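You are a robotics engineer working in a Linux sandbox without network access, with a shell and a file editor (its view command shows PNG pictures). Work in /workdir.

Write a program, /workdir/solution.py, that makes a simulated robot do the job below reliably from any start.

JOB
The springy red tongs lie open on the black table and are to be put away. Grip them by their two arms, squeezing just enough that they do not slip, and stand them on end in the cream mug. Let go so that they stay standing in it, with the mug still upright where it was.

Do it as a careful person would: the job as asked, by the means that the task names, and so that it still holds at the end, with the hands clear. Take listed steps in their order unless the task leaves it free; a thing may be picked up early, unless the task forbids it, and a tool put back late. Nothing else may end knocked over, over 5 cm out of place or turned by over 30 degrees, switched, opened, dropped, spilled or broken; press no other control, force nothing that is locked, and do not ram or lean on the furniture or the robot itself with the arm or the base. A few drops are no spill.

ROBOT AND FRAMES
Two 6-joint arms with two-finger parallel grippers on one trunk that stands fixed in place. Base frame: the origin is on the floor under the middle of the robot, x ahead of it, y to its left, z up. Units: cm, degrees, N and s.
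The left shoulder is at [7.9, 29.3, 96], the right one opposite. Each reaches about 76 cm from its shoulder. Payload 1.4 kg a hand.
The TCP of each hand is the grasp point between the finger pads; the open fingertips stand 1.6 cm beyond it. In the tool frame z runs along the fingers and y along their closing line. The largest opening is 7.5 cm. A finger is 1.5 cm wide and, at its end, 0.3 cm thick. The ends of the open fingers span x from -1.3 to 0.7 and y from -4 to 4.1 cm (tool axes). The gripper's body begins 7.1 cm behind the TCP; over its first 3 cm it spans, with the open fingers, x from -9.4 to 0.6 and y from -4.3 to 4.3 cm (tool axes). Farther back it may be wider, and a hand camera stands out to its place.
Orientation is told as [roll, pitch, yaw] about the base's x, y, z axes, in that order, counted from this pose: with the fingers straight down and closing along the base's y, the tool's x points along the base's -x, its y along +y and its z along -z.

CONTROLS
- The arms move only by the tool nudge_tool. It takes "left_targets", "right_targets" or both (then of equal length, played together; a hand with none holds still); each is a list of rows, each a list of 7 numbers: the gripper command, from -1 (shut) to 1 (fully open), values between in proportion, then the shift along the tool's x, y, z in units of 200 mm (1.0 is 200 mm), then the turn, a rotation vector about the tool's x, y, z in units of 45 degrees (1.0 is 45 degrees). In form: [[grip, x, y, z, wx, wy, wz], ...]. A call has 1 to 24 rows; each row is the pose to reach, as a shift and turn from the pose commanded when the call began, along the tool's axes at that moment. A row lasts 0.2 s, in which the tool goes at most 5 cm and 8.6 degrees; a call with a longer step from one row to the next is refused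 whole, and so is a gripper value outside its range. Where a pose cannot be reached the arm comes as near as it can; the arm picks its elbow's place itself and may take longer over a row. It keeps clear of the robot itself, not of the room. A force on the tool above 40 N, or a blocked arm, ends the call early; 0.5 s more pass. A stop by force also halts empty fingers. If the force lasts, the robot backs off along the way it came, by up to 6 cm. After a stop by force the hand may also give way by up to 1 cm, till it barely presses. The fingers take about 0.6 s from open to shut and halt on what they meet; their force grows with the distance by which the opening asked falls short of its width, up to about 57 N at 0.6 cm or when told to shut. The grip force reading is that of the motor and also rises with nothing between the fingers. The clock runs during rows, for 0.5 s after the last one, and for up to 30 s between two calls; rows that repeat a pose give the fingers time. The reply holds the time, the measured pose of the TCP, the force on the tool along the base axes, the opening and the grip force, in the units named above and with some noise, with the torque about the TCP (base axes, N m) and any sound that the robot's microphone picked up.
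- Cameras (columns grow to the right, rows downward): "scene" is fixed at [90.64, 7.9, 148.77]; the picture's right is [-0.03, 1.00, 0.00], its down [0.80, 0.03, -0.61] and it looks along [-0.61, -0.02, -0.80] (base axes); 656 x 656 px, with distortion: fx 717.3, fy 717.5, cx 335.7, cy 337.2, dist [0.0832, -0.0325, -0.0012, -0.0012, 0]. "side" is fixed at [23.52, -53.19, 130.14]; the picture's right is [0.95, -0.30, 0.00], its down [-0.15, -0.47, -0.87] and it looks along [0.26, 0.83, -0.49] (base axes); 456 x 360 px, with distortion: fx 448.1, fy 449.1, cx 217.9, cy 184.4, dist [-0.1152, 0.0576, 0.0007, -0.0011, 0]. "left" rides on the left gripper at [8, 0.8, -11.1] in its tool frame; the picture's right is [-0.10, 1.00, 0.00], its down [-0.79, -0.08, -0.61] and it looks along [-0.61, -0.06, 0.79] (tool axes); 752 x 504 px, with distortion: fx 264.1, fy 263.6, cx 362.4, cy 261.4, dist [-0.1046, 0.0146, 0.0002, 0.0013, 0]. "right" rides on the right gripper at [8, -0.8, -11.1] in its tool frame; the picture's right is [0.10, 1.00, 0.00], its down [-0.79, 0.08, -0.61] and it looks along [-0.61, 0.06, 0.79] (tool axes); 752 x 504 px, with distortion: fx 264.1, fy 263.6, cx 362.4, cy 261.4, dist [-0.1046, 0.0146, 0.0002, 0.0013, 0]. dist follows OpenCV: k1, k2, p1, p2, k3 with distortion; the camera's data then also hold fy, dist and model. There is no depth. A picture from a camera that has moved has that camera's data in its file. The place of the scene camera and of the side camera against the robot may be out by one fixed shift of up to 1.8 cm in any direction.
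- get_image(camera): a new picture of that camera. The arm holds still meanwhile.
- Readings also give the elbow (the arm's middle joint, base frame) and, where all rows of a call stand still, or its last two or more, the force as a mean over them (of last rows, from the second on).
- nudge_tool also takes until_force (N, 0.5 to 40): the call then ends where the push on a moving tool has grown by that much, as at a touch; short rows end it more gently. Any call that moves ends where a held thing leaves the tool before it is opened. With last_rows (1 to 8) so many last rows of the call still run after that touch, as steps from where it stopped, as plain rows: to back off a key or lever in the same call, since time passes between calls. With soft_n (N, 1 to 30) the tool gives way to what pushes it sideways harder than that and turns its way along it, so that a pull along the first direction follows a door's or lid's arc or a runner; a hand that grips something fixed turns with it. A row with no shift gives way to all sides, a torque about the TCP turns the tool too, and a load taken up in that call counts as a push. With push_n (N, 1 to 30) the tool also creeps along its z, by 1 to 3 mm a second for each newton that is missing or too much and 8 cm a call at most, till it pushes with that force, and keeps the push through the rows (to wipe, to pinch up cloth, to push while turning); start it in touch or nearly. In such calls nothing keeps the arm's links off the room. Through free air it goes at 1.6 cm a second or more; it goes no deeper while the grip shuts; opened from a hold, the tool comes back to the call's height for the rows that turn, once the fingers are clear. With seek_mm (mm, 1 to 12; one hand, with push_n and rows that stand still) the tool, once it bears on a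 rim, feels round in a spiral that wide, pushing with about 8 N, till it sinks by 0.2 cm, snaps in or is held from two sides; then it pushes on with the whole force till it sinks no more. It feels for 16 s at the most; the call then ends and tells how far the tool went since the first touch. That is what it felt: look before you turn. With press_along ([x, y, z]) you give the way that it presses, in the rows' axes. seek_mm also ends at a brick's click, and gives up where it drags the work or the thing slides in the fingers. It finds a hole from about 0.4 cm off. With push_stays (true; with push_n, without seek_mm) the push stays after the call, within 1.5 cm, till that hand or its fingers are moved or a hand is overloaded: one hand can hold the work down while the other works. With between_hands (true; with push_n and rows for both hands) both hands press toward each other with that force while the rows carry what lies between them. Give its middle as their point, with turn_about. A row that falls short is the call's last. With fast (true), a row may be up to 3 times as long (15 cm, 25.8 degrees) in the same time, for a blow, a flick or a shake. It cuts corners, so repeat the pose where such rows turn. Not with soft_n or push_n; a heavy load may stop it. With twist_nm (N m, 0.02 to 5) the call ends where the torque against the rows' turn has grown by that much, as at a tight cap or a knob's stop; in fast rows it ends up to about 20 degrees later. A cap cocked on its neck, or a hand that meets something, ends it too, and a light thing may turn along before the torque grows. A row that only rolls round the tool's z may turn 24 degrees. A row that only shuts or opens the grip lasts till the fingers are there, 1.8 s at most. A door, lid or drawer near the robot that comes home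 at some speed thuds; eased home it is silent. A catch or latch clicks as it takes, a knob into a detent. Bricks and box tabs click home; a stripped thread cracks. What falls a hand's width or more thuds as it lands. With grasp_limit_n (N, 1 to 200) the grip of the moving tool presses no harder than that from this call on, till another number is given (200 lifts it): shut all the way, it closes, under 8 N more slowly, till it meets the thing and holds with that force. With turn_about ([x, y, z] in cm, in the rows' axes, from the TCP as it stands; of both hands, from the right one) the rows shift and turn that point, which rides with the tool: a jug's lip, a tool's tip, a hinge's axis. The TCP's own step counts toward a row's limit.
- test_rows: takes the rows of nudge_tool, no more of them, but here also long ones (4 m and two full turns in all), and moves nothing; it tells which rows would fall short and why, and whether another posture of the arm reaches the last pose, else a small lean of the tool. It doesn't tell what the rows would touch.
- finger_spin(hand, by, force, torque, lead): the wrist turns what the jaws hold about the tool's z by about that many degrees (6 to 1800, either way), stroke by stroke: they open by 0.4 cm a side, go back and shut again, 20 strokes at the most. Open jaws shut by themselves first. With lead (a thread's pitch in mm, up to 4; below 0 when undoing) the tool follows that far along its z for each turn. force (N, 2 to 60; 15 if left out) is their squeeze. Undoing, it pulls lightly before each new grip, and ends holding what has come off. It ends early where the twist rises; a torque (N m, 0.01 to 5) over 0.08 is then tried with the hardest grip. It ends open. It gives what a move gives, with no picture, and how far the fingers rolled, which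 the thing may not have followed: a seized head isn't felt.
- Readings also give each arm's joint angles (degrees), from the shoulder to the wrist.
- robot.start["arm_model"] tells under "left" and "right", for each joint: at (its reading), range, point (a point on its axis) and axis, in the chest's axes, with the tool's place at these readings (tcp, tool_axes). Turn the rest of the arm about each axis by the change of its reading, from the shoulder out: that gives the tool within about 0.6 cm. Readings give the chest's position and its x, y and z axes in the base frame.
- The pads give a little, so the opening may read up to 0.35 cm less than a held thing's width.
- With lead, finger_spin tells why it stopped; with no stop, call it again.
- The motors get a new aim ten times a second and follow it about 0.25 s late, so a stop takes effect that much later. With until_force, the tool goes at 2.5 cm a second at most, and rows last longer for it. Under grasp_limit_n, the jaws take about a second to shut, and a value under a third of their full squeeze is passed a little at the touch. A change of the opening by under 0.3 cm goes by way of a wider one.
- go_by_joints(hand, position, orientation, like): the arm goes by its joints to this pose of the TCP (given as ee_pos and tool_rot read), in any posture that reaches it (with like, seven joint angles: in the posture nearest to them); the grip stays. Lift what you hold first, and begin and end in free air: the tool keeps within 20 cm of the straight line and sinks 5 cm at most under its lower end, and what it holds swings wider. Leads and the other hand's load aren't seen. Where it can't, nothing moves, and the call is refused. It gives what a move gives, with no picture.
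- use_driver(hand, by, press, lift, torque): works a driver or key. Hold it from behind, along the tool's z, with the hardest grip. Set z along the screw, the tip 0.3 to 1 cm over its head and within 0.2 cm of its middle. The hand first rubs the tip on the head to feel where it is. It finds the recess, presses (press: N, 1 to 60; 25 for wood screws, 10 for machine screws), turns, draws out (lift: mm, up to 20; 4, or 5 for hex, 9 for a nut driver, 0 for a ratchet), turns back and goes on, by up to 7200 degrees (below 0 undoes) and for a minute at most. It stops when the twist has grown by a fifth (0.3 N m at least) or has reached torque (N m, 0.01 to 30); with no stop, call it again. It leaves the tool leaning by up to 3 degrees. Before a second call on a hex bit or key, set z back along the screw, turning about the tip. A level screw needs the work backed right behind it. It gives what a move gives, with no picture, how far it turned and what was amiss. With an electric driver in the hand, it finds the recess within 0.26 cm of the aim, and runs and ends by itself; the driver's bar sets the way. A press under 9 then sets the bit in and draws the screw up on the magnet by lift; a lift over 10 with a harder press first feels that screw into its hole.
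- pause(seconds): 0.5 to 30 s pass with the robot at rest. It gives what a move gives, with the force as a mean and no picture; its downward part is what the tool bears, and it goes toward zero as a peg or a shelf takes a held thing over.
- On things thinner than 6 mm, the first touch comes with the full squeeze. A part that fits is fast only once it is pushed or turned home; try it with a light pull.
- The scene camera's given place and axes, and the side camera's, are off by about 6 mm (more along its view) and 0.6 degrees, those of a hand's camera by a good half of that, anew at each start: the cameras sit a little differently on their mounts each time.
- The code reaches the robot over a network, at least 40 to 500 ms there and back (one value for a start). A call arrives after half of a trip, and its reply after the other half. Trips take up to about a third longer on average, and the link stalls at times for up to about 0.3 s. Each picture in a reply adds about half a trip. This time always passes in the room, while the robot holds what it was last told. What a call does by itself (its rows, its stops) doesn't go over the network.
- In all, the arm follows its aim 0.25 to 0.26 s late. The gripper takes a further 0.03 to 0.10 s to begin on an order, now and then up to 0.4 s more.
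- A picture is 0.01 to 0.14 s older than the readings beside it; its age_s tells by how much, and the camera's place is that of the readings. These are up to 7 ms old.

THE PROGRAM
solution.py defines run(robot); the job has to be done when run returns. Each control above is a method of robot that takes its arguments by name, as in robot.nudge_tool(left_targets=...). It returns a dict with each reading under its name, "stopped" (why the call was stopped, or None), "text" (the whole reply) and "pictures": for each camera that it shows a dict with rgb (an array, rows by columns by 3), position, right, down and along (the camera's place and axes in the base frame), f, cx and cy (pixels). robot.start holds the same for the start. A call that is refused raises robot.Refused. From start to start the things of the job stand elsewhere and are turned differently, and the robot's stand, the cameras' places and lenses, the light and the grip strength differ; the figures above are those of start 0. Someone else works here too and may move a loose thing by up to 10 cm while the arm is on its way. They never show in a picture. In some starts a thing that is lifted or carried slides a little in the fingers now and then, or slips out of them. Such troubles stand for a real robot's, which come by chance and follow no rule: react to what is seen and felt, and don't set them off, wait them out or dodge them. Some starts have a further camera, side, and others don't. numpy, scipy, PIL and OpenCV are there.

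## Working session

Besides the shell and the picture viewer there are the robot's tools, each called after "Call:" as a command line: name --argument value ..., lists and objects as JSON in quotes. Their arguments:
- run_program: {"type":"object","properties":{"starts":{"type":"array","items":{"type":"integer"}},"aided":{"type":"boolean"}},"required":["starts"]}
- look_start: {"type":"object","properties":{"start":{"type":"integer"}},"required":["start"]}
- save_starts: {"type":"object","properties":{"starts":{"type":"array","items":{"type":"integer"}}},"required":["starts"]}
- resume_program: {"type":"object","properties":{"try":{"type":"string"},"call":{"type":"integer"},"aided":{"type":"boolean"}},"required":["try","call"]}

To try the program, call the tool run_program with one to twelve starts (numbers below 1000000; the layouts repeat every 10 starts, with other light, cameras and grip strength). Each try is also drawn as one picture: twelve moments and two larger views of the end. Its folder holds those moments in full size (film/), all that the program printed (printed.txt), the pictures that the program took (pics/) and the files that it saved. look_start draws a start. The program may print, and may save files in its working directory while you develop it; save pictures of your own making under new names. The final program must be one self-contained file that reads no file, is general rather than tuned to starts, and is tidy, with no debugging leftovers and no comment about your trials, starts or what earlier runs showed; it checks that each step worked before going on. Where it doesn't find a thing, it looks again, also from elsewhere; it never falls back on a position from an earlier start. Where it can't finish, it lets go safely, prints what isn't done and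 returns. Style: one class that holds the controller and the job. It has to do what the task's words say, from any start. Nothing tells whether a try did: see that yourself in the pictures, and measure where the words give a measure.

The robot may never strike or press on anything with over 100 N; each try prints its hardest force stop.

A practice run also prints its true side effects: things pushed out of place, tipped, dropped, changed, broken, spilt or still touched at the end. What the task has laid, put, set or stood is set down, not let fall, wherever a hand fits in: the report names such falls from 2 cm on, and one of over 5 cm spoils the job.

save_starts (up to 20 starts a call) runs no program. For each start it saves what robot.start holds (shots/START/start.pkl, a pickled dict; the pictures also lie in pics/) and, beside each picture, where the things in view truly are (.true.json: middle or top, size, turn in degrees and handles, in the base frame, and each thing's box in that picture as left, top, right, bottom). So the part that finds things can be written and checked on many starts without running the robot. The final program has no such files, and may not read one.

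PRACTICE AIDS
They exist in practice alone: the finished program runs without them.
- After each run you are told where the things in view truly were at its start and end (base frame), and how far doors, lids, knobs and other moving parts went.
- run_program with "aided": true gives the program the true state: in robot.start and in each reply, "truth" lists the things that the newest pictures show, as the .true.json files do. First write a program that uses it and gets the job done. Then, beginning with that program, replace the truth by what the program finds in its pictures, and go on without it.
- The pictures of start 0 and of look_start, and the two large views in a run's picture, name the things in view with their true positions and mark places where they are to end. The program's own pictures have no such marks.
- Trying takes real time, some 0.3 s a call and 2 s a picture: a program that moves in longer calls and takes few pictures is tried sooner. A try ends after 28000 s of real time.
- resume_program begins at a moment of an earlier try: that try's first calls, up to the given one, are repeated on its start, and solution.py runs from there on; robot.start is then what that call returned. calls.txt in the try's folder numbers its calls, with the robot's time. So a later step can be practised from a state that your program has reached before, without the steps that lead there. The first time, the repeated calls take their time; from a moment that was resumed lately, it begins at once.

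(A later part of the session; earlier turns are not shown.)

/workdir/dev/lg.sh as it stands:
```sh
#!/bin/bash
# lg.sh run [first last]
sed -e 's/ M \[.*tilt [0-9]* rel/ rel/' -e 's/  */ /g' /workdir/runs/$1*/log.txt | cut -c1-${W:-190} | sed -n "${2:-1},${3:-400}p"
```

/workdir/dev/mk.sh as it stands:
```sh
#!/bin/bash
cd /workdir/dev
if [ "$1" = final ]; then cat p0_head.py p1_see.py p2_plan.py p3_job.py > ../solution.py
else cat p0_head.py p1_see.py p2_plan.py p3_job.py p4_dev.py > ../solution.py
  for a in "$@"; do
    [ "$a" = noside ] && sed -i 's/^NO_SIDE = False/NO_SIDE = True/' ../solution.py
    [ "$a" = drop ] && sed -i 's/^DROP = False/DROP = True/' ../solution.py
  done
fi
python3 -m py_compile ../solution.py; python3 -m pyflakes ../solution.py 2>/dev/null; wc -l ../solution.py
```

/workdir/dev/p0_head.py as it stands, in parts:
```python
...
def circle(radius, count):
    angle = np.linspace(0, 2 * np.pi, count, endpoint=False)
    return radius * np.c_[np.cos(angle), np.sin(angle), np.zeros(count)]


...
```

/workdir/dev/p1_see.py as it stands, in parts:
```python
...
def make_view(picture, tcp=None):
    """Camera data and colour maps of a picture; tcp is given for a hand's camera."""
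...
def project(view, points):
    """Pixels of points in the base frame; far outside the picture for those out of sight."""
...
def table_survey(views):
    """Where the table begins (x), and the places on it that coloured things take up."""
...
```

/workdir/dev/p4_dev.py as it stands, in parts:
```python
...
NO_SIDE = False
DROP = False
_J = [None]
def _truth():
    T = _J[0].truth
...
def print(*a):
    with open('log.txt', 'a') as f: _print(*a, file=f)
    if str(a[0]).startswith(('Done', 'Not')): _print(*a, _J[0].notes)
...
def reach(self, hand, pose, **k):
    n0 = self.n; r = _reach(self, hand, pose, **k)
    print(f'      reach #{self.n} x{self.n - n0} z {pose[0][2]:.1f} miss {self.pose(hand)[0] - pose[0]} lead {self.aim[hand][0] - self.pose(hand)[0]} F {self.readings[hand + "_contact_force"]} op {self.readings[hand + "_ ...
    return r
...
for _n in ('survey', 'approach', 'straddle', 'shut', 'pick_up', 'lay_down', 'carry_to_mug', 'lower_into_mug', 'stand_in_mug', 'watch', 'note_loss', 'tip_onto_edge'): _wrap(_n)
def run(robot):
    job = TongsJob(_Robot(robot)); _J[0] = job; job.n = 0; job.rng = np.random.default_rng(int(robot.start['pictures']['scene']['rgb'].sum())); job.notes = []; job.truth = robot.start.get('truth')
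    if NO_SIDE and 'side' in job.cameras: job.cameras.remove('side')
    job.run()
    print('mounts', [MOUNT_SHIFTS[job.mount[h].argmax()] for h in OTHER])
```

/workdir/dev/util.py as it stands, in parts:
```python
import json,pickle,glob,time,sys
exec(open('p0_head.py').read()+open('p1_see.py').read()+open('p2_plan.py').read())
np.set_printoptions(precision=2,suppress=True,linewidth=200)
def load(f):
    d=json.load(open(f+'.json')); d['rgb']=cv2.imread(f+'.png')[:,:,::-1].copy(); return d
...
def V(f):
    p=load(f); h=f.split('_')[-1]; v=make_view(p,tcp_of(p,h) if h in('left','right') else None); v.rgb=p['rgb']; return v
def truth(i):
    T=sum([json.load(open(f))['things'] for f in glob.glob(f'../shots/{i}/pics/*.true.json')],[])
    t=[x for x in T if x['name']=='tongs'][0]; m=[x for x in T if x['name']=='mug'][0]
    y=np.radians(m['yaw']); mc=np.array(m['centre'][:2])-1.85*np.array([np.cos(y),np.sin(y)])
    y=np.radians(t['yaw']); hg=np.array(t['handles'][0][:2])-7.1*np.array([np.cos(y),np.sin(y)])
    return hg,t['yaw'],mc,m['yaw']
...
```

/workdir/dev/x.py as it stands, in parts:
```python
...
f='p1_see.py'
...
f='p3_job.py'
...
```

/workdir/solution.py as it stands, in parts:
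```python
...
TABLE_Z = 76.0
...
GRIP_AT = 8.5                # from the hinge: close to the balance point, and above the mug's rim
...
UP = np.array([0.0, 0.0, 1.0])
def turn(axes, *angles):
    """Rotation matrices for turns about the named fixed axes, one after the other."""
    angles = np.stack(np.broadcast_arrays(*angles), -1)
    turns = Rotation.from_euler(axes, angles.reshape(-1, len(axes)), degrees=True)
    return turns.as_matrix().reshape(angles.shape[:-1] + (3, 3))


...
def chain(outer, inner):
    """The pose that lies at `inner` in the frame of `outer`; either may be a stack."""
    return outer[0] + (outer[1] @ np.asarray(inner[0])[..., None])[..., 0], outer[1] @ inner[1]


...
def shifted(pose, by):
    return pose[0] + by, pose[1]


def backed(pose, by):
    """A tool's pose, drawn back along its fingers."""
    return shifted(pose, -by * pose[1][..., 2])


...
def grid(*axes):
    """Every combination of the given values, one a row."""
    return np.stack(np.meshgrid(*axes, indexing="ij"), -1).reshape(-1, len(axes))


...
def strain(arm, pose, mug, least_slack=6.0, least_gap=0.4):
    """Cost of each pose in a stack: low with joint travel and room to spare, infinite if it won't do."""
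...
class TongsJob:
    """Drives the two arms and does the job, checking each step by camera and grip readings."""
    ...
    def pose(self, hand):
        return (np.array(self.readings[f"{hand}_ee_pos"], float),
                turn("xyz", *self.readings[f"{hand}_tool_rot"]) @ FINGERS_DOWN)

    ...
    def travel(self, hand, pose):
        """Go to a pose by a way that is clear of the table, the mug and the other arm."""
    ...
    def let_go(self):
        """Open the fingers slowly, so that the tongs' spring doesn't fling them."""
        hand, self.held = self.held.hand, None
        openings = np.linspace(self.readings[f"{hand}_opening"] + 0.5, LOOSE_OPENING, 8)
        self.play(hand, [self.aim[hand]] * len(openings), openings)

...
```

```bash
cd /workdir/dev && python3 - <<'EOF'
s=open('p4_dev.py').read()
s=s.replace("DROP = False\n","DROP = False\nTIP = False\n",1)
s=s.replace("def run(robot):\n","""_pick = TongsJob.pick_up
def pick_up(self, plan):
    r = _pick(self, plan)
    if TIP and r and 'TIP' not in self.notes:
        hand, grip = self.held.hand, self.held.grip
        spots = grid(np.arange(48, 58, 2.0), np.arange(-24, 25, 3.0), np.arange(0, 360, 15.0), [-80, 80])
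        rot = turn('xz', spots[:, 3], spots[:, 2])
        rest = np.c_[spots[:, :2], np.full(len(spots), TABLE_Z + 7.0)] - GRIP_AT * rot[..., 0], rot
        tool = chain(rest, grip)
        cost = strain(self.arms[hand], tool, self.mug, 4.0, 0.0) + strain(self.arms[hand], backed(tool, 8), self.mug, 2.0, 0.0) + np.linalg.norm(spots[:, :2] - self.tongs[0][:2], axis=1) / 15
        cost[np.linalg.norm(spots[:, :2] - self.mug.xy, axis=1) < 20] = np.inf
        k = cost.argmin(); print('   TIP', spots[k], cost[k])
        if np.isfinite(cost[k]) and self.travel(hand, shifted((tool[0][k], tool[1][k]), 5 * UP)):
            self.notes.append('TIP')
            self.reach(hand, (tool[0][k], tool[1][k])); self.let_go()
            self.reach(hand, backed(self.pose(hand), 6), tries=1, pace=4.0); self.reach(hand, shifted(self.pose(hand), 8 * UP), tries=1)
            return False
    return r
TongsJob.pick_up = pick_up
def run(robot):
""",1)
open('p4_dev.py','w').write(s)
s=open('mk.sh').read()
s=s.replace('    [ "$a" = drop ]','    [ "$a" = tip ] && sed -i \'s/^TIP = False/TIP = True/\' ../solution.py\n    [ "$a" = drop ]')
open('mk.sh','w').write(s)
EOF
./mk.sh tip; grep -n "^DROP\|^NO_SIDE\|^TIP" ../solution.py
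```

```text
1332 ../solution.py
1210:NO_SIDE = False
1211:DROP = False
1212:TIP = True
```

Call:
run_program --starts '[60,61,63,64,66,69]' --aided true

```text
start 60: the program ran to its end; ended at 140 s after 90 calls; force stops 0; side effects: none; picture: runs/015_start60/film.png
truly, at the start (base frame, cm): tongs middle [45.7, 6.9, 77.5], turned 53.0 degrees; used mug top [65.8, 4.1, 76.7], turned -97.0 degrees; mug middle [65.6, 2.3, 80.7], turned -97.0 degrees
truly, at the end (base frame, cm): tongs middle [65.4, 3.0, 86.9], turned 137.0 degrees; used mug top [65.8, 4.1, 76.7], turned -97.0 degrees
truly, parts that move: scale tare button slides from 0 (shut) to 2 (open) mm: -0 at the start, -0 to -0 on the way, -0 at the end; syrup pump slides from 0 (shut) to 13 (open) mm: -0 at the start, -0 to -0 on the way, -0 at the end; scale power button slides from 0 (shut) to 2 (open) mm: -0 at the start, -0 to -0 on the way, -0 at the end
Done: the tongs stand in the mug. ['11:1.29/10.3N', 'TIP', '12:1.34/8.1N', 'watch']

start 61: the program ran to its end; ended at 122 s after 82 calls; force stops 0; side effects: none; picture: runs/015_start61/film.png
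truly, at the start (base frame, cm): tongs middle [58.2, 11.5, 77.5], turned 173.0 degrees; used mug top [59.5, -6.0, 76.7], turned -149.0 degrees; mug middle [58.0, -6.9, 80.7], turned -149.0 degrees; small screw lid middle [66.0, -19.0, 76.7], turned -90.0 degrees
truly, at the end (base frame, cm): tongs middle [58.9, -6.9, 86.9], turned 37.0 degrees; used mug top [59.5, -6.0, 76.7], turned -149.0 degrees; stalk end middle [65.2, 24.8, 76.1], turned 60.0 degrees; mug middle [58.0, -6.9, 80.7], turned -149.0 degrees; small screw lid middle [66.0, -19.0, 76.7], turned -90.0 degrees
truly, parts that move: scale tare button slides from 0 (shut) to 2 (open) mm: -0 at the start, -0 to -0 on the way, -0 at the end; scale power button slides from 0 (shut) to 2 (open) mm: -0 at the start, -0 to -0 on the way, -0 at the end; syrup pump slides from 0 (shut) to 13 (open) mm: -0 at the start, -0 to -0 on the way, -0 at the end
Done: the tongs stand in the mug. ['10:1.3/13.7N', 'TIP', '10:1.36/6.4N', 'watch']

start 63: the program ran to its end; ended at 132 s after 81 calls; force stops 0; side effects: none; picture: runs/015_start63/film.png
truly, at the start (base frame, cm): tongs middle [50.5, 13.2, 77.5], turned 48.0 degrees; used mug top [63.1, -7.3, 76.7], turned 160.0 degrees; mug middle [61.4, -6.7, 80.7], turned 160.0 degrees
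truly, at the end (base frame, cm): tongs middle [62.4, -8.1, 86.9], turned -137.0 degrees; used mug top [63.1, -7.3, 76.7], turned 160.0 degrees
truly, parts that move: scale tare button slides from 0 (shut) to 2 (open) mm: -0 at the start, -0 to -0 on the way, -0 at the end; scale power button slides from 0 (shut) to 2 (open) mm: -0 at the start, -0 to -0 on the way, -0 at the end; syrup pump slides from 0 (shut) to 13 (open) mm: -0 at the start, -0 to -0 on the way, -0 at the end
Done: the tongs stand in the mug. ['10:1.31/7.5N', 'TIP', '12:1.32/10.6N', 'watch']

start 64: the program ran to its end; ended at 146 s after 108 calls; force stops 0; side effects: none; picture: runs/015_start64/film.png
truly, at the start (base frame, cm): tongs middle [59.7, 13.9, 77.5], turned 93.0 degrees; used mug top [63.1, -6.9, 76.7], turned -69.0 degrees; mug middle [63.7, -8.6, 80.7], turned -69.0 degrees
truly, at the end (base frame, cm): tongs middle [62.6, -7.9, 86.9], turned 149.0 degrees; used mug top [63.1, -6.9, 76.7], turned -69.0 degrees
truly, parts that move: scale tare button slides from 0 (shut) to 2 (open) mm: -0 at the start, -0 to -0 on the way, -0 at the end; scale power button slides from 0 (shut) to 2 (open) mm: -0 at the start, -0 to -0 on the way, -0 at the end; syrup pump slides from 0 (shut) to 13 (open) mm: -0 at the start, -0 to -0 on the way, -0 at the end
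Done: the tongs stand in the mug. ['11:1.31/10.7N', 'TIP', 'straddle', 'pick_up', '12:1.31/10.5N', 'watch', 'watch']

start 66: the program ran to its end; ended at 123 s after 85 calls; force stops 0; side effects: none; picture: runs/015_start66/film.png
truly, at the start (base frame, cm): tongs middle [54.1, 16.0, 77.5], turned 144.0 degrees; used mug top [57.5, 0.3, 76.7], turned -51.0 degrees; mug middle [58.6, -1.1, 80.7], turned -51.0 degrees; small screw lid middle [71.0, -14.0, 76.7], turned -90.0 degrees
truly, at the end (base frame, cm): tongs middle [57.1, -1.0, 87.0], turned 125.0 degrees; used mug top [57.5, 0.3, 76.7], turned -51.0 degrees
truly, parts that move: scale tare button slides from 0 (shut) to 2 (open) mm: -0 at the start, -0 to -0 on the way, -0 at the end; scale power button slides from 0 (shut) to 2 (open) mm: -0 at the start, -0 to -0 on the way, -0 at the end; syrup pump slides from 0 (shut) to 13 (open) mm: -0 at the start, -0 to -0 on the way, -0 at the end
Done: the tongs stand in the mug. ['11:1.28/8.0N', 'TIP', '12:1.29/13.6N', 'watch']

start 69: the program ran to its end; ended at 120 s after 85 calls; force stops 0; side effects: stalk end tipped; stalk end was pushed out of place; picture: runs/015_start69/film.png
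truly, at the start (base frame, cm): tongs middle [53.1, 19.8, 77.5], turned 158.0 degrees; used mug top [51.6, 3.3, 76.7], turned 70.0 degrees; mug middle [52.2, 5.0, 80.7], turned 70.0 degrees; leaf crumb middle [70.0, 12.0, 76.1], turned -80.0 degrees; small screw lid middle [66.0, -14.0, 76.7], turned -90.0 degrees
truly, at the end (base frame, cm): tongs middle [51.2, 2.6, 87.0], turned -132.0 degrees; used mug top [51.6, 3.3, 76.7], turned 70.0 degrees; mug middle [52.2, 5.0, 80.7], turned 70.0 degrees
truly, parts that move: scale tare button slides from 0 (shut) to 2 (open) mm: -0 at the start, -0 to -0 on the way, -0 at the end; scale power button slides from 0 (shut) to 2 (open) mm: -0 at the start, -0 to -0 on the way, -0 at the end; syrup pump slides from 0 (shut) to 13 (open) mm: -0 at the start, -0 to -0 on the way, -0 at the end
Done: the tongs stand in the mug. ['11:1.32/7.2N', 'TIP', '11:1.3/10.5N', 'watch']
```

```bash
cd /workdir/dev && W=200 ./lg.sh 015_start69 | grep -v "^ shut" | head -40; grep -h "TIP\|lying" ../runs/015_start6[0134]/log.txt | cut -c1-200 | grep -A1 TIP; ls ../runs/015_start69 ../runs/015_start69/film
```

```text
survey #4 t0 -> True op [7.5, 7.49] gf [0.1, 0.1]
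 plan ('left', [1, -15, 0], False, 4.6)
 lying #11: h [55.92 20.41 77.5 ] yaw 158.5 one 0 sh 0.95 141 err [ 0. -0.01 -0.19 1.94 -2.9 -0.06] | T h[55.7, 19.9, 77.5] yaw 158.0 tilt 0 z[76.0, 79.0] rel [ 4.13 16.64]
approach #11 t10 -> ok op [7.02, 7.49] gf [0.1, 0.0]
 reach #14 x3 z 81.3 miss [-0.24 0.06 -0.64] lead [-0.12 -0.01 -0. ] F [2.4, 0.6, -0.2] op 7.02
 lying #15: h [55.76 20.22 77.5 ] yaw 158.5 one 0 sh 0.93 138 err [ 0. 0. 0.01 2.46 -2.28 -0. ] | T h[55.7, 19.9, 77.5] yaw 158.0 tilt 0 z[76.0, 79.0] rel [ 4.13 16.64]
 reach #17 x2 z 78.0 miss [0.04 0.04 0.15] lead [-0.27 -0.17 -0.69] F [-0.3, 0.2, 2.3] op 7.02
 lying #18: h [55.79 19.84 77.5 ] yaw 158.2 one 0 sh 0.90 126 err [-0. 0.01 0.28 2.28 -2.24 0.03] | T h[55.7, 19.9, 77.5] yaw 158.0 tilt 0 z[76.0, 79.0] rel [ 4.13 16.64]
straddle #18 t17 -> True op [7.02, 7.49] gf [0.0, 0.1]
shut #24 t29 -> None op [1.32, 7.49] gf [7.2, 0.1]
 reach #25 x1 z 88.7 miss [-0.6 -0.15 -1.37] lead [ 0.46 -0.02 1.11] F [0.6, -1.3, -3.3] op 1.32
pick_up #25 t31 -> True op [1.32, 7.49] gf [7.7, 0.2]
 TIP [ 56. 24. 60. -80.] 2.9617611428139687
 reach #30 x3 z 83.1 miss [-0.05 -0.02 -0.26] lead [0.58 0.13 1.69] F [0.4, -0.5, -4.0] op 1.32
 reach #32 x1 z 84.0 miss [0.47 0.21 0.75] lead [ 0.07 -0.11 0.8 ] F [1.8, 0.1, -6.5] op 5.41
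 reach #33 x1 z 92.7 miss [ 0.13 -0.11 0.58] lead [-0.06 -0. 0.22] F [2.8, 0.8, -2.4] op 5.41
survey #37 t48 -> True op [5.41, 7.49] gf [0.0, 0.0]
 plan ('left', [1, 15, -10], True, 2.0)
 lying #43: h [58.84 20.54 77.5 ] yaw 70.1 one 0 sh 0.97 142 err [-0. -0. 0.4 -1. -2.99 -0.1 ] | T h[58.6, 20.7, 77.5] yaw 69.0 tilt 0 z[76.0, 79.0] rel [ 7.03 17.44]
approach #43 t56 -> ok op [6.18, 7.49] gf [0.1, 0.1]
 reach #46 x3 z 81.4 miss [ 0.02 0.11 -0.29] lead [-0.03 -0.11 -0.38] F [-12.3, 4.3, -0.2] op 6.18
 lying #47: h [58.54 20.94 77.5 ] yaw 70.4 one 0 sh 0.95 143 err [ 0. -0.01 0.27 0.26 -1.18 -0.03] | T h[58.6, 20.7, 77.5] yaw 69.0 tilt 0 z[76.0, 79.0] rel [ 7.03 17.44]
 reach #49 x2 z 78.5 miss [ 0.09 -0.06 -0.16] lead [-0.26 0.15 -0.7 ] F [-3.8, -0.7, 0.8] op 6.18
 lying #50: h [58.65 20.86 77.5 ] yaw 70.6 one 0 sh 0.86 129 err [-0. 0. 0.2 -0.12 -0.34 -0.01] | T h[58.6, 20.7, 77.5] yaw 69.0 tilt 0 z[76.0, 79.0] rel [ 7.03 17.44]
straddle #50 t64 -> True op [6.18, 7.49] gf [0.0, 0.0]
shut #56 t75 -> None op [1.3, 7.49] gf [10.5, 0.0]
 reach #57 x1 z 88.5 miss [-0.52 0.32 -2.24] lead [ 0.49 -0.27 1.68] F [-0.8, 0.5, -3.5] op 1.3
pick_up #57 t78 -> True op [1.3, 7.49] gf [10.6, 0.2]
watch #63 t89 -> None op [1.3, 7.49] gf [10.5, 0.1]
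carry_to_mug #63 t89 -> ok op [1.3, 7.49] gf [10.5, 0.1]
 over #66: sh [0.51 0.49 0.81] two 1 ht 14.97 aside 0.43 tilt 2.5 ERR [-0.1 -0.26 -0.06] | T h[51.7, 3.9, 103.7] yaw 66.0 tilt 89 z[90.8, 111.7] rel [0.13 0.64]
 reach #69 x3 z 89.7 miss [-0.16 -0. -0.19] lead [ 0.63 -0.24 1.13] F [-3.5, 2.2, -1.7] op 1.3
 over #72: sh [0.36 0.41 0.58] two 0 ht 3.02 aside 0.16 tilt 0.3 ERR [ 0.12 -0.16 -0.05] | T h[52.0, 4.1, 91.5] yaw 61.0 tilt 90 z[78.7, 99.5] rel [0.43 0.84]
 reach #73 x1 z 87.3 miss [ 0.17 -0.06 0.22] lead [ 0.46 -0.18 0.91] F [0.4, -0.7, 0.8] op 1.3
 over #76: sh [0.38 0.43 0.56] two 1 ht 1.04 aside 0.16 tilt 0.2 ERR [ 0.14 -0.22 -0.05] | T h[52.3, 4.1, 89.5] yaw 61.0 tilt 90 z[76.7, 97.5] rel [0.73 0.84]
lower_into_mug #76 t100 -> ok op [1.3, 7.49] gf [10.3, 0.0]
 reach #79 x1 z 89.7 miss [ 0.14 -0.13 -0.08] lead [0. 0.05 0.32] F [3.0, -1.7, -1.1] op 7.49
 over #85: sh [0.43 0.57 0.55 0.56] two 1 ht 0.71 aside 0.19 tilt 2.4 ERR [-0.01 -0.12 -0.08] | T h[51.9, 3.6, 89.3] yaw -132.0 tilt 90 z[76.7, 97.3] rel [0.33 0.34]
stand_in_mug #85 t119 -> True op [7.49, 7.49] gf [0.2, 0.1]
Done: the tongs stand in the mug.
   TIP [ 48.  -6. 210.  80.] 1.7707515641892955
   lying #42: h [50.7  -8.25 77.5 ] yaw -146.2 one 0 sh 0.97 144 err [ 0.    0.01 -0.32  1.58  3.52 -0.04]  | T h[50.7, -7.4, 77.5] yaw -147.0 tilt 0 z[76.0, 79.0] M [65.83  4.14] tilt 0 rel [-15.13 -
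--
   TIP [ 56.  15. 195.  80.] 2.452100439263954
   lying #41: h [55.54 17.13 77.5 ] yaw -136.9 one 0 sh 0.98 146 err [ 0.    0.   -0.07 -0.49 -0.08  0.08]  | T h[55.3, 17.5, 77.5] yaw -135.0 tilt 0 z[76.0, 79.0] M [59.59 -5.95] tilt 0 rel [-4.29 23
--
   TIP [ 52.   9. 225.  80.] 2.2055413438020937
   lying #41: h [56.59 10.07 77.5 ] yaw -122.3 one 0 sh 0.97 143 err [ 0.02  0.    0.18 -2.57  0.39  0.39]  | T h[56.6, 10.8, 77.5] yaw -118.0 tilt 0 z[76.0, 79.0] M [63.14 -7.33] tilt 0 rel [-6.54 18
--
   TIP [ 56.  15. 105. -80.] 2.2698800616409147
   lying #41: h [61.05 14.67 77.5 ] yaw 109.5 one 0 sh 0.96 145 err [ 0.    0.01 -0.11  1.95 -0.32 -0.08]  | T h[60.6, 14.7, 77.5] yaw 108.0 tilt 0 z[76.0, 79.0] M [63.04 -6.87] tilt 0 rel [-2.44 21.5
../runs/015_start69:
calls.txt
film
film.png
log.txt
over_066.pkl
over_066.png
over_072.pkl
over_072.png
over_076.pkl
over_076.png
over_085.pkl
over_085.png
pics
printed.txt
solution.py

../runs/015_start69/film:
00_0s.png
01_7s.png
02_23s.png
03_37s.png
04_48s.png
05_56s.png
06_75s.png
07_84s.png
08_94s.png
09_100s.png
10_115s.png
11_120s.png
```

View /workdir/runs/015_start69/film.png

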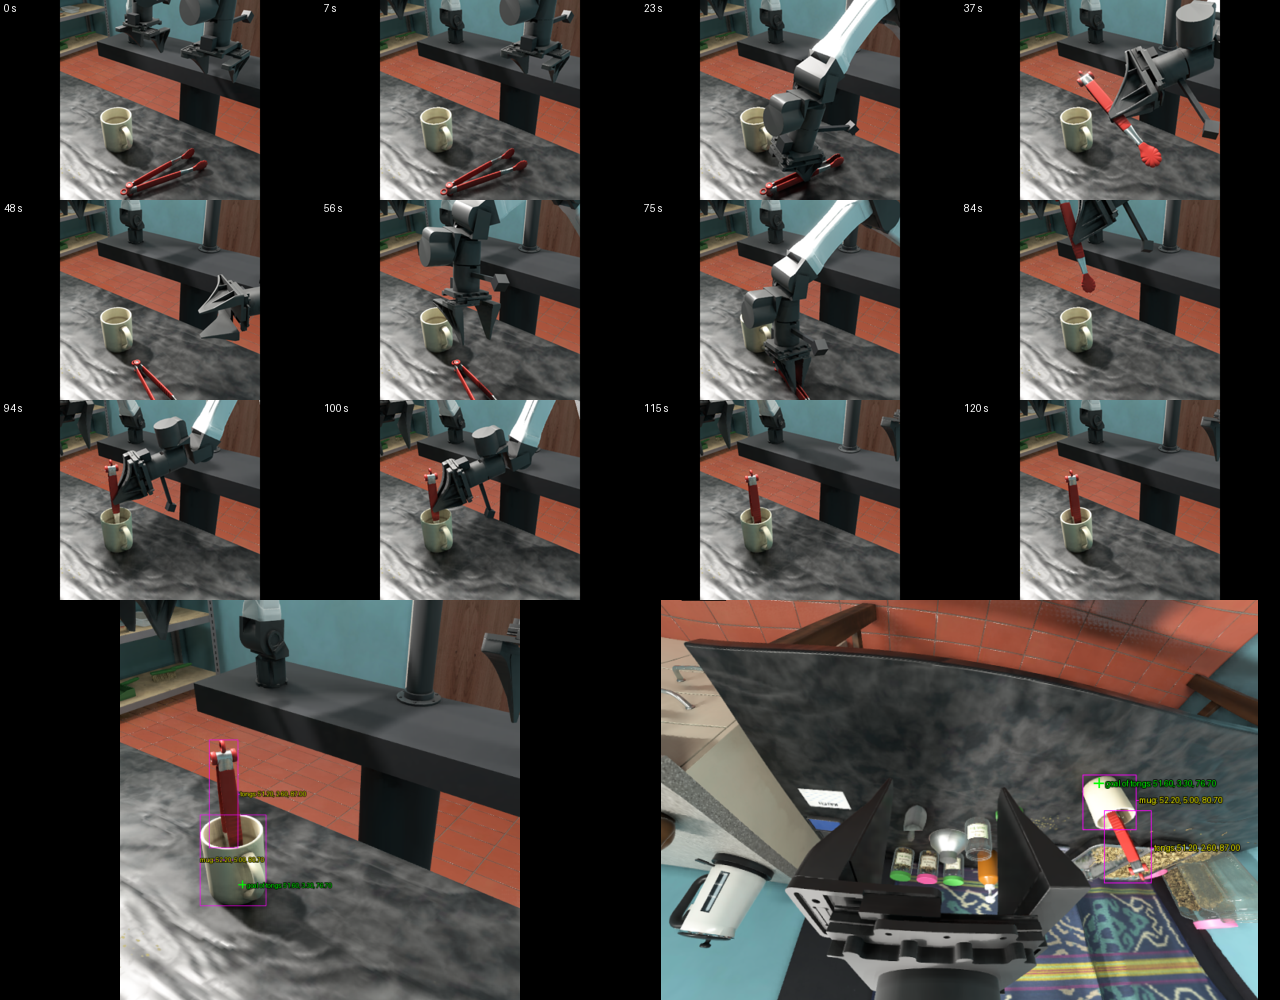

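```bash
cd /workdir/runs/015_start69 && ls pics | grep png | tr '\n' ' '; cat /workdir/dev/mont.py | head -30; cat /workdir/shots/9/*/*scene*.true.json 2>/dev/null | head -c 1500; ls /workdir/shots/9 /workdir/shots/9/* | head -20
```

```text
000_left.png 000_right.png 000_scene.png 000_side.png 001_scene.png 002_right.png 003_left.png 004_side.png 009_scene.png 010_right.png 011_left.png 012_side.png 017_left.png 020_left.png 041_scene.png 042_right.png 043_left.png 044_side.png 048_scene.png 049_right.png 050_left.png 051_side.png 056_left.png 059_left.png 069_scene.png 070_right.png 071_side.png 077_scene.png 078_right.png 079_side.png 084_scene.png 085_right.png 086_side.png 089_scene.png 090_right.png 091_side.png 099_scene.png 100_right.png 101_left.png 102_side.png import sys,cv2,numpy as np
out,cols,w=sys.argv[1],int(sys.argv[2]),int(sys.argv[3]); fs=sys.argv[4:]
ims=[cv2.imread(f) for f in fs]
ims=[cv2.resize(i,(w,int(i.shape[0]*w/i.shape[1])),interpolation=cv2.INTER_AREA if w<i.shape[1] else cv2.INTER_CUBIC) for i in ims]
rows=[]
for r in range(0,len(ims),cols):
    h=max(i.shape[0] for i in ims[r:r+cols]); c=np.zeros((h,w*cols,3),np.uint8)
    for k,i in enumerate(ims[r:r+cols]):
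        c[:i.shape[0],k*w:k*w+w]=i; cv2.putText(c,'/'.join(fs[r+k].split('/')[-3::2])[:-4],(k*w+4,16),0,0.5,(0,255,255),1)
    rows.append(c)
cv2.imwrite(out,np.vstack(rows))
{"time_s": 0.0, "things": [{"name": "tongs", "centre": [53.1, 19.8, 77.5], "size": [20.4, 3.8, 3.0], "yaw": 158.0, "tilt": 0, "foot_top_z": [76.0, 79.0], "handles": [[55.7, 19.9, 77.5]], "box": [483, 377, 525, 605]}, {"name": "used mug", "top": [51.6, 3.3, 76.7], "size": [5.1, 5.1], "yaw": 70.0}, {"name": "mug", "centre": [52.2, 5.0, 80.7], "size": [11.6, 7.8, 9.5], "yaw": 70.0, "tilt": 0, "foot_top_z": [76.0, 85.5], "handles": [[54.0, 10.0, 81.5]], "box": [248, 400, 399, 547]}, {"name": "stalk end", "centre": [65.2, 29.8, 76.1], "size": [2.4, 0.9, 0.2], "yaw": 60.0, "tilt": 0, "foot_top_z": [76.0, 76.2], "box": [660, 588, 676, 594]}, {"name": "leaf crumb", "centre": [66.5, 22.0, 76.1], "size": [0.7, 0.4, 0.1], "yaw": 30.0, "tilt": 0, "foot_top_z": [76.0, 76.1], "box": [585, 621, 593, 629]}]}/workdir/shots/9/start.pkl

/workdir/shots/9:
pics
start.pkl

/workdir/shots/9/pics:
000_left.json
000_left.png
000_left.true.json
000_right.json
000_right.png
000_right.true.json
000_scene.json
000_scene.png
000_scene.true.json
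000_side.json
000_side.png
000_side.true.json
```

```bash
cd /workdir/runs/015_start69/pics && python3 /workdir/dev/mont.py /workdir/m0.png 3 520 001_scene.png 041_scene.png 069_scene.png 050_left.png 059_left.png 099_scene.png
```

```text
(no output)
```

View /workdir/m0.png

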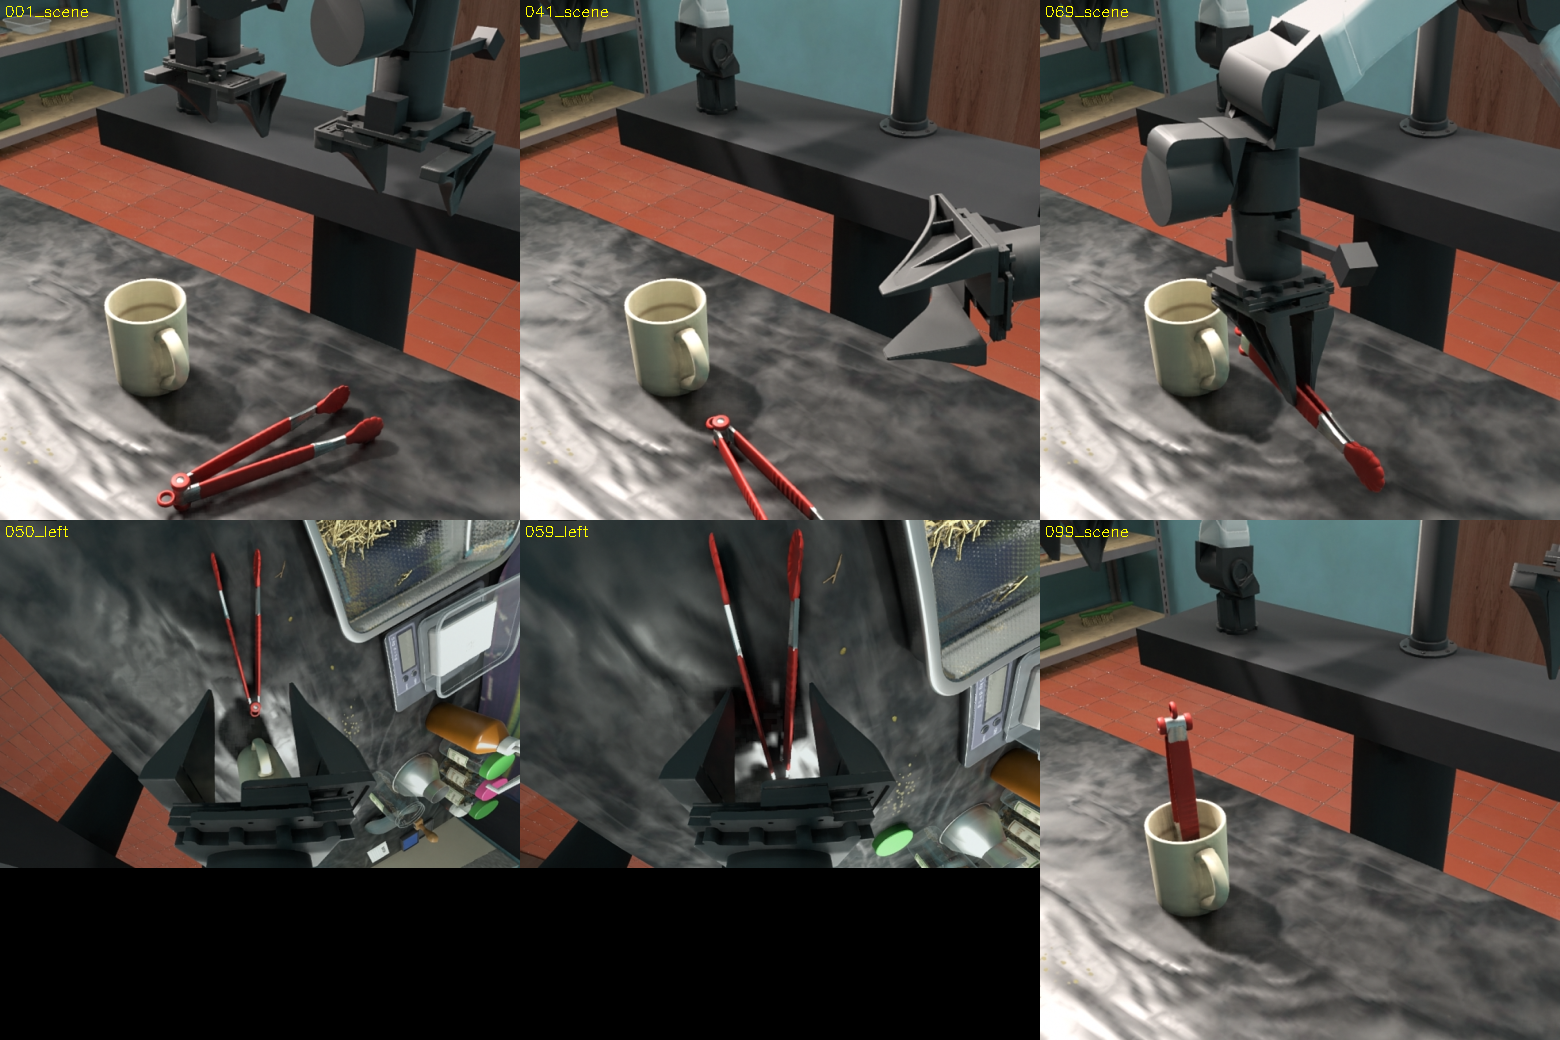

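```bash
cd /workdir/dev && cat util.py | head -40; cat > t6.py <<'EOF'
import sys, json, cv2, numpy as np
sys.path.insert(0,'/workdir'); 
exec(open('p0_head.py').read()); exec(open('p1_see.py').read())
ims=[]
for n in ['003_left','011_left','043_left','050_left','059_left','070_right','078_right','100_right','101_left']:
    p='/workdir/runs/015_start69/pics/'+n
    j=json.load(open(p+'.json')); im=cv2.imread(p+'.png'); j['rgb']=im[:,:,::-1]
    try: v=make_view(j)
    except Exception as e: print(j.keys()); raise
    c=project(v,np.array([65.2,29.8,76.1])); d=np.linalg.norm(v.origin-[65.2,29.8,76.1]); sc=d/264*400/24
    o=cv2.warpAffine(im,np.array([[sc,0,200-sc*c[0]],[0,sc,200-sc*c[1]]]),(400,400),flags=cv2.INTER_CUBIC)
    cv2.circle(o,(200,200),30,(0,255,0),1); cv2.putText(o,n,(4,16),0,0.5,(0,255,255),1); ims.append(o)
cv2.imwrite('/workdir/m0.png',np.vstack([np.hstack(ims[k:k+3]) for k in (0,3,6)]))
EOF
python3 t6.py
```

```text
import json,pickle,glob,time,sys
exec(open('p0_head.py').read()+open('p1_see.py').read()+open('p2_plan.py').read())
np.set_printoptions(precision=2,suppress=True,linewidth=200)
def load(f):
    d=json.load(open(f+'.json')); d['rgb']=cv2.imread(f+'.png')[:,:,::-1].copy(); return d
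def tcp_of(pic,hand):
    sg=1 if hand=='left' else -1
    A=np.array([[-0.10*sg,1,0],[-0.79,-0.08*sg,-0.61],[-0.61,-0.06*sg,0.79]]).T
    R=np.array([pic['right'],pic['down'],pic['along']]).T@np.linalg.inv(A)
    return np.array(pic['position'])-R@[8,0.8*sg,-11.1]
def V(f):
    p=load(f); h=f.split('_')[-1]; v=make_view(p,tcp_of(p,h) if h in('left','right') else None); v.rgb=p['rgb']; return v
def truth(i):
    T=sum([json.load(open(f))['things'] for f in glob.glob(f'../shots/{i}/pics/*.true.json')],[])
    t=[x for x in T if x['name']=='tongs'][0]; m=[x for x in T if x['name']=='mug'][0]
    y=np.radians(m['yaw']); mc=np.array(m['centre'][:2])-1.85*np.array([np.cos(y),np.sin(y)])
    y=np.radians(t['yaw']); hg=np.array(t['handles'][0][:2])-7.1*np.array([np.cos(y),np.sin(y)])
    return hg,t['yaw'],mc,m['yaw']
def crop(v,items,size=320,label=''):
    xy=np.vstack([outline(v,p,pose)[1] for p,pose in items])
    c=(xy.max(0)+xy.min(0))/2; sc=size*0.75/np.ptp(xy,axis=0).max()
    im=cv2.warpAffine(v.rgb[:,:,::-1],np.array([[sc,0,size/2-sc*c[0]],[0,sc,size/2-sc*c[1]]]),(size,size),flags=cv2.INTER_CUBIC).copy()
    for p in (xy-c)*sc+size/2: cv2.circle(im,tuple(p.round().astype(int)),1,(0,255,0),-1)
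    cv2.putText(im,label,(2,14),0,0.45,(0,255,255),1)
    return im
def sheet(ims,cols,f='a.png'):
    ims=ims+[ims[0]*0]*(-len(ims)%cols); cv2.imwrite(f,np.vstack([np.hstack(ims[k:k+cols]) for k in range(0,len(ims),cols)]))
```

View /workdir/m0.png

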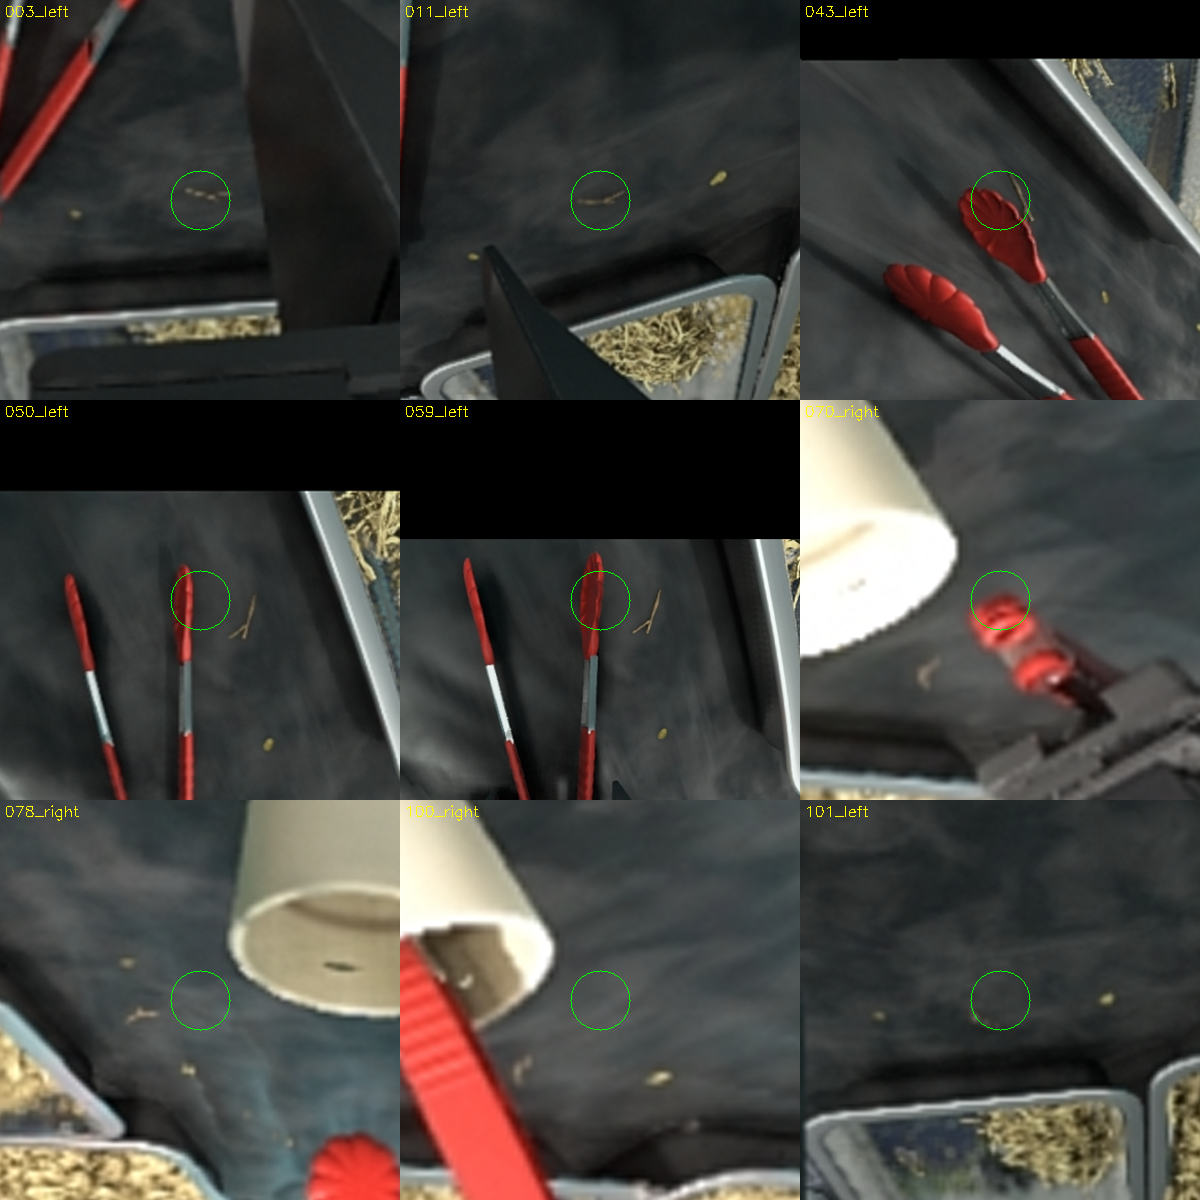

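```bash
cd /workdir/dev && cat > t7.py <<'EOF'
exec(open('util.py').read())
for i in range(20):
    T=sum([json.load(open(f))['things'] for f in glob.glob(f'../shots/{i}/pics/*.true.json')],[])
    views=[V(f[:-4]) for f in sorted(glob.glob(f'../shots/{i}/pics/*.png'))]
    tb=table_survey(views); tb2=table_survey([v for v in views if v.size[0]!=456])
    hg,yaw,mc,my=truth(i)
    heads=hg+19.7*np.array([np.cos(np.radians(yaw)),np.sin(np.radians(yaw))])
    others={(x['name'],tuple(x['centre'][:2])) for x in T if 'centre' in x and x['name'] not in('tongs','mug')}
    print(i,'edge',tb.edge,tb2.edge,'hinge',hg,'heads',heads,'mug',mc,sorted(others,key=lambda o:o[1][0])[:4])
EOF
python3 t7.py; grep -h -A4 "^lay_down" ../runs/01[0-5]*/log.txt | grep "lying" | sed 's/.*| T//' | cut -c1-50 | sort | uniq | head -50
```

```text
0 edge 37.5 37.5 hinge [40.93 -1.27] heads [52.78 14.46] mug [65.83  4.14] [('stalk end', (70.2, 29.8)), ('leaf crumb', (71.5, 22.0))]
1 edge 31.0 31.0 hinge [67.75 11.53] heads [48.19 13.94] mug [59.59 -5.95] [('small screw lid', (66.0, -19.0))]
2 edge 42.0 42.0 hinge [54.22  6.34] heads [ 58.32 -12.92] mug [ 60.58 -20.8 ] []
3 edge 41.0 41.0 hinge [44.95  5.42] heads [58.13 20.06] mug [63.14 -7.33] []
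4 edge 38.5 38.5 hinge [61.27  4.51] heads [60.24 24.18] mug [63.04 -6.87] []
5 edge 37.5 37.5 hinge [63.96 21.49] heads [53.81  4.6 ] mug [ 44.42 -13.8 ] [('small screw lid', (71.0, -19.0))]
6 edge 36.5 36.5 hinge [62.34 11.43] heads [46.41 23.01] mug [57.44  0.34] [('small screw lid', (71.0, -14.0))]
7 edge 32.5 32.5 hinge [53.18 16.26] heads [34.92  8.88] mug [40.96 -2.26] []
8 edge 36.5 36.5 hinge [52.65 17.17] heads [36.13  6.44] mug [ 47.43 -10.91] [('small screw lid', (71.0, -14.0))]
9 edge 31.5 31.5 hinge [62.28 17.24] heads [44.02 24.62] mug [51.57  3.26] [('stalk end', (65.2, 29.8)), ('leaf crumb', (66.5, 22.0))]
10 edge 37.0 37.0 hinge [40.93 -1.27] heads [52.78 14.46] mug [65.83  4.14] [('small screw lid', (71.0, -14.0))]
11 edge 32.0 32.0 hinge [67.75 11.53] heads [48.19 13.94] mug [59.59 -5.95] [('stalk end', (65.2, 24.8)), ('small screw lid', (66.0, -19.0)), ('leaf crumb', (66.5, 17.0)), ('leaf crumb', (70.0, 7.0))]
12 edge 41.0 41.0 hinge [54.22  6.34] heads [ 58.32 -12.92] mug [ 60.58 -20.8 ] []
13 edge 42.0 41.0 hinge [44.95  5.42] heads [58.13 20.06] mug [63.14 -7.33] []
14 edge 38.5 38.5 hinge [61.27  4.51] heads [60.24 24.18] mug [63.04 -6.87] []
15 edge 36.5 36.5 hinge [63.96 21.49] heads [53.81  4.6 ] mug [ 44.42 -13.8 ] [('small screw lid', (71.0, -19.0))]
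16 edge 37.0 37.0 hinge [62.34 11.43] heads [46.41 23.01] mug [57.44  0.34] [('small screw lid', (71.0, -14.0))]
17 edge 32.5 32.5 hinge [53.18 16.26] heads [34.92  8.88] mug [40.96 -2.26] []
18 edge 37.0 37.0 hinge [52.65 17.17] heads [36.13  6.44] mug [ 47.43 -10.91] [('small screw lid', (71.0, -14.0))]
19 edge 32.0 32.0 hinge [62.28 17.24] heads [44.02 24.62] mug [51.57  3.26] [('stalk end', (65.2, 29.8)), ('small screw lid', (66.0, -14.0)), ('leaf crumb', (66.5, 22.0)), ('leaf crumb', (67.2, 36.0))]
 h[42.4, 15.4, 77.5] yaw 92.0 tilt 0 z[76.0, 79.0]
 h[43.5, 22.6, 77.5] yaw 89.0 tilt 0 z[76.0, 79.0]
 h[43.7, 22.4, 77.5] yaw 89.0 tilt 0 z[76.0, 79.0]
 h[43.9, 16.8, 77.5] yaw -119.0 tilt 0 z[76.0, 79.
 h[44.3, 21.0, 77.5] yaw -118.0 tilt 0 z[76.0, 79.
 h[44.6, 17.1, 77.5] yaw -119.0 tilt 0 z[76.0, 79.
 h[45.6, 18.8, 77.5] yaw 90.0 tilt 180 z[76.0, 79.
 h[46.0, 18.6, 77.5] yaw 89.0 tilt 0 z[76.0, 79.0]
 h[46.0, 18.9, 77.5] yaw 89.0 tilt 0 z[76.0, 79.0]
 h[46.1, 19.4, 77.5] yaw 88.0 tilt 0 z[76.0, 79.0]
 h[46.7, 24.9, 77.5] yaw -105.0 tilt 0 z[76.0, 79.
 h[47.0, 25.4, 77.5] yaw -105.0 tilt 0 z[76.0, 79.
 h[47.8, 20.6, 77.5] yaw -99.0 tilt 0 z[76.0, 79.0
 h[51.9, 21.6, 77.5] yaw -90.0 tilt 0 z[76.0, 79.0
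```

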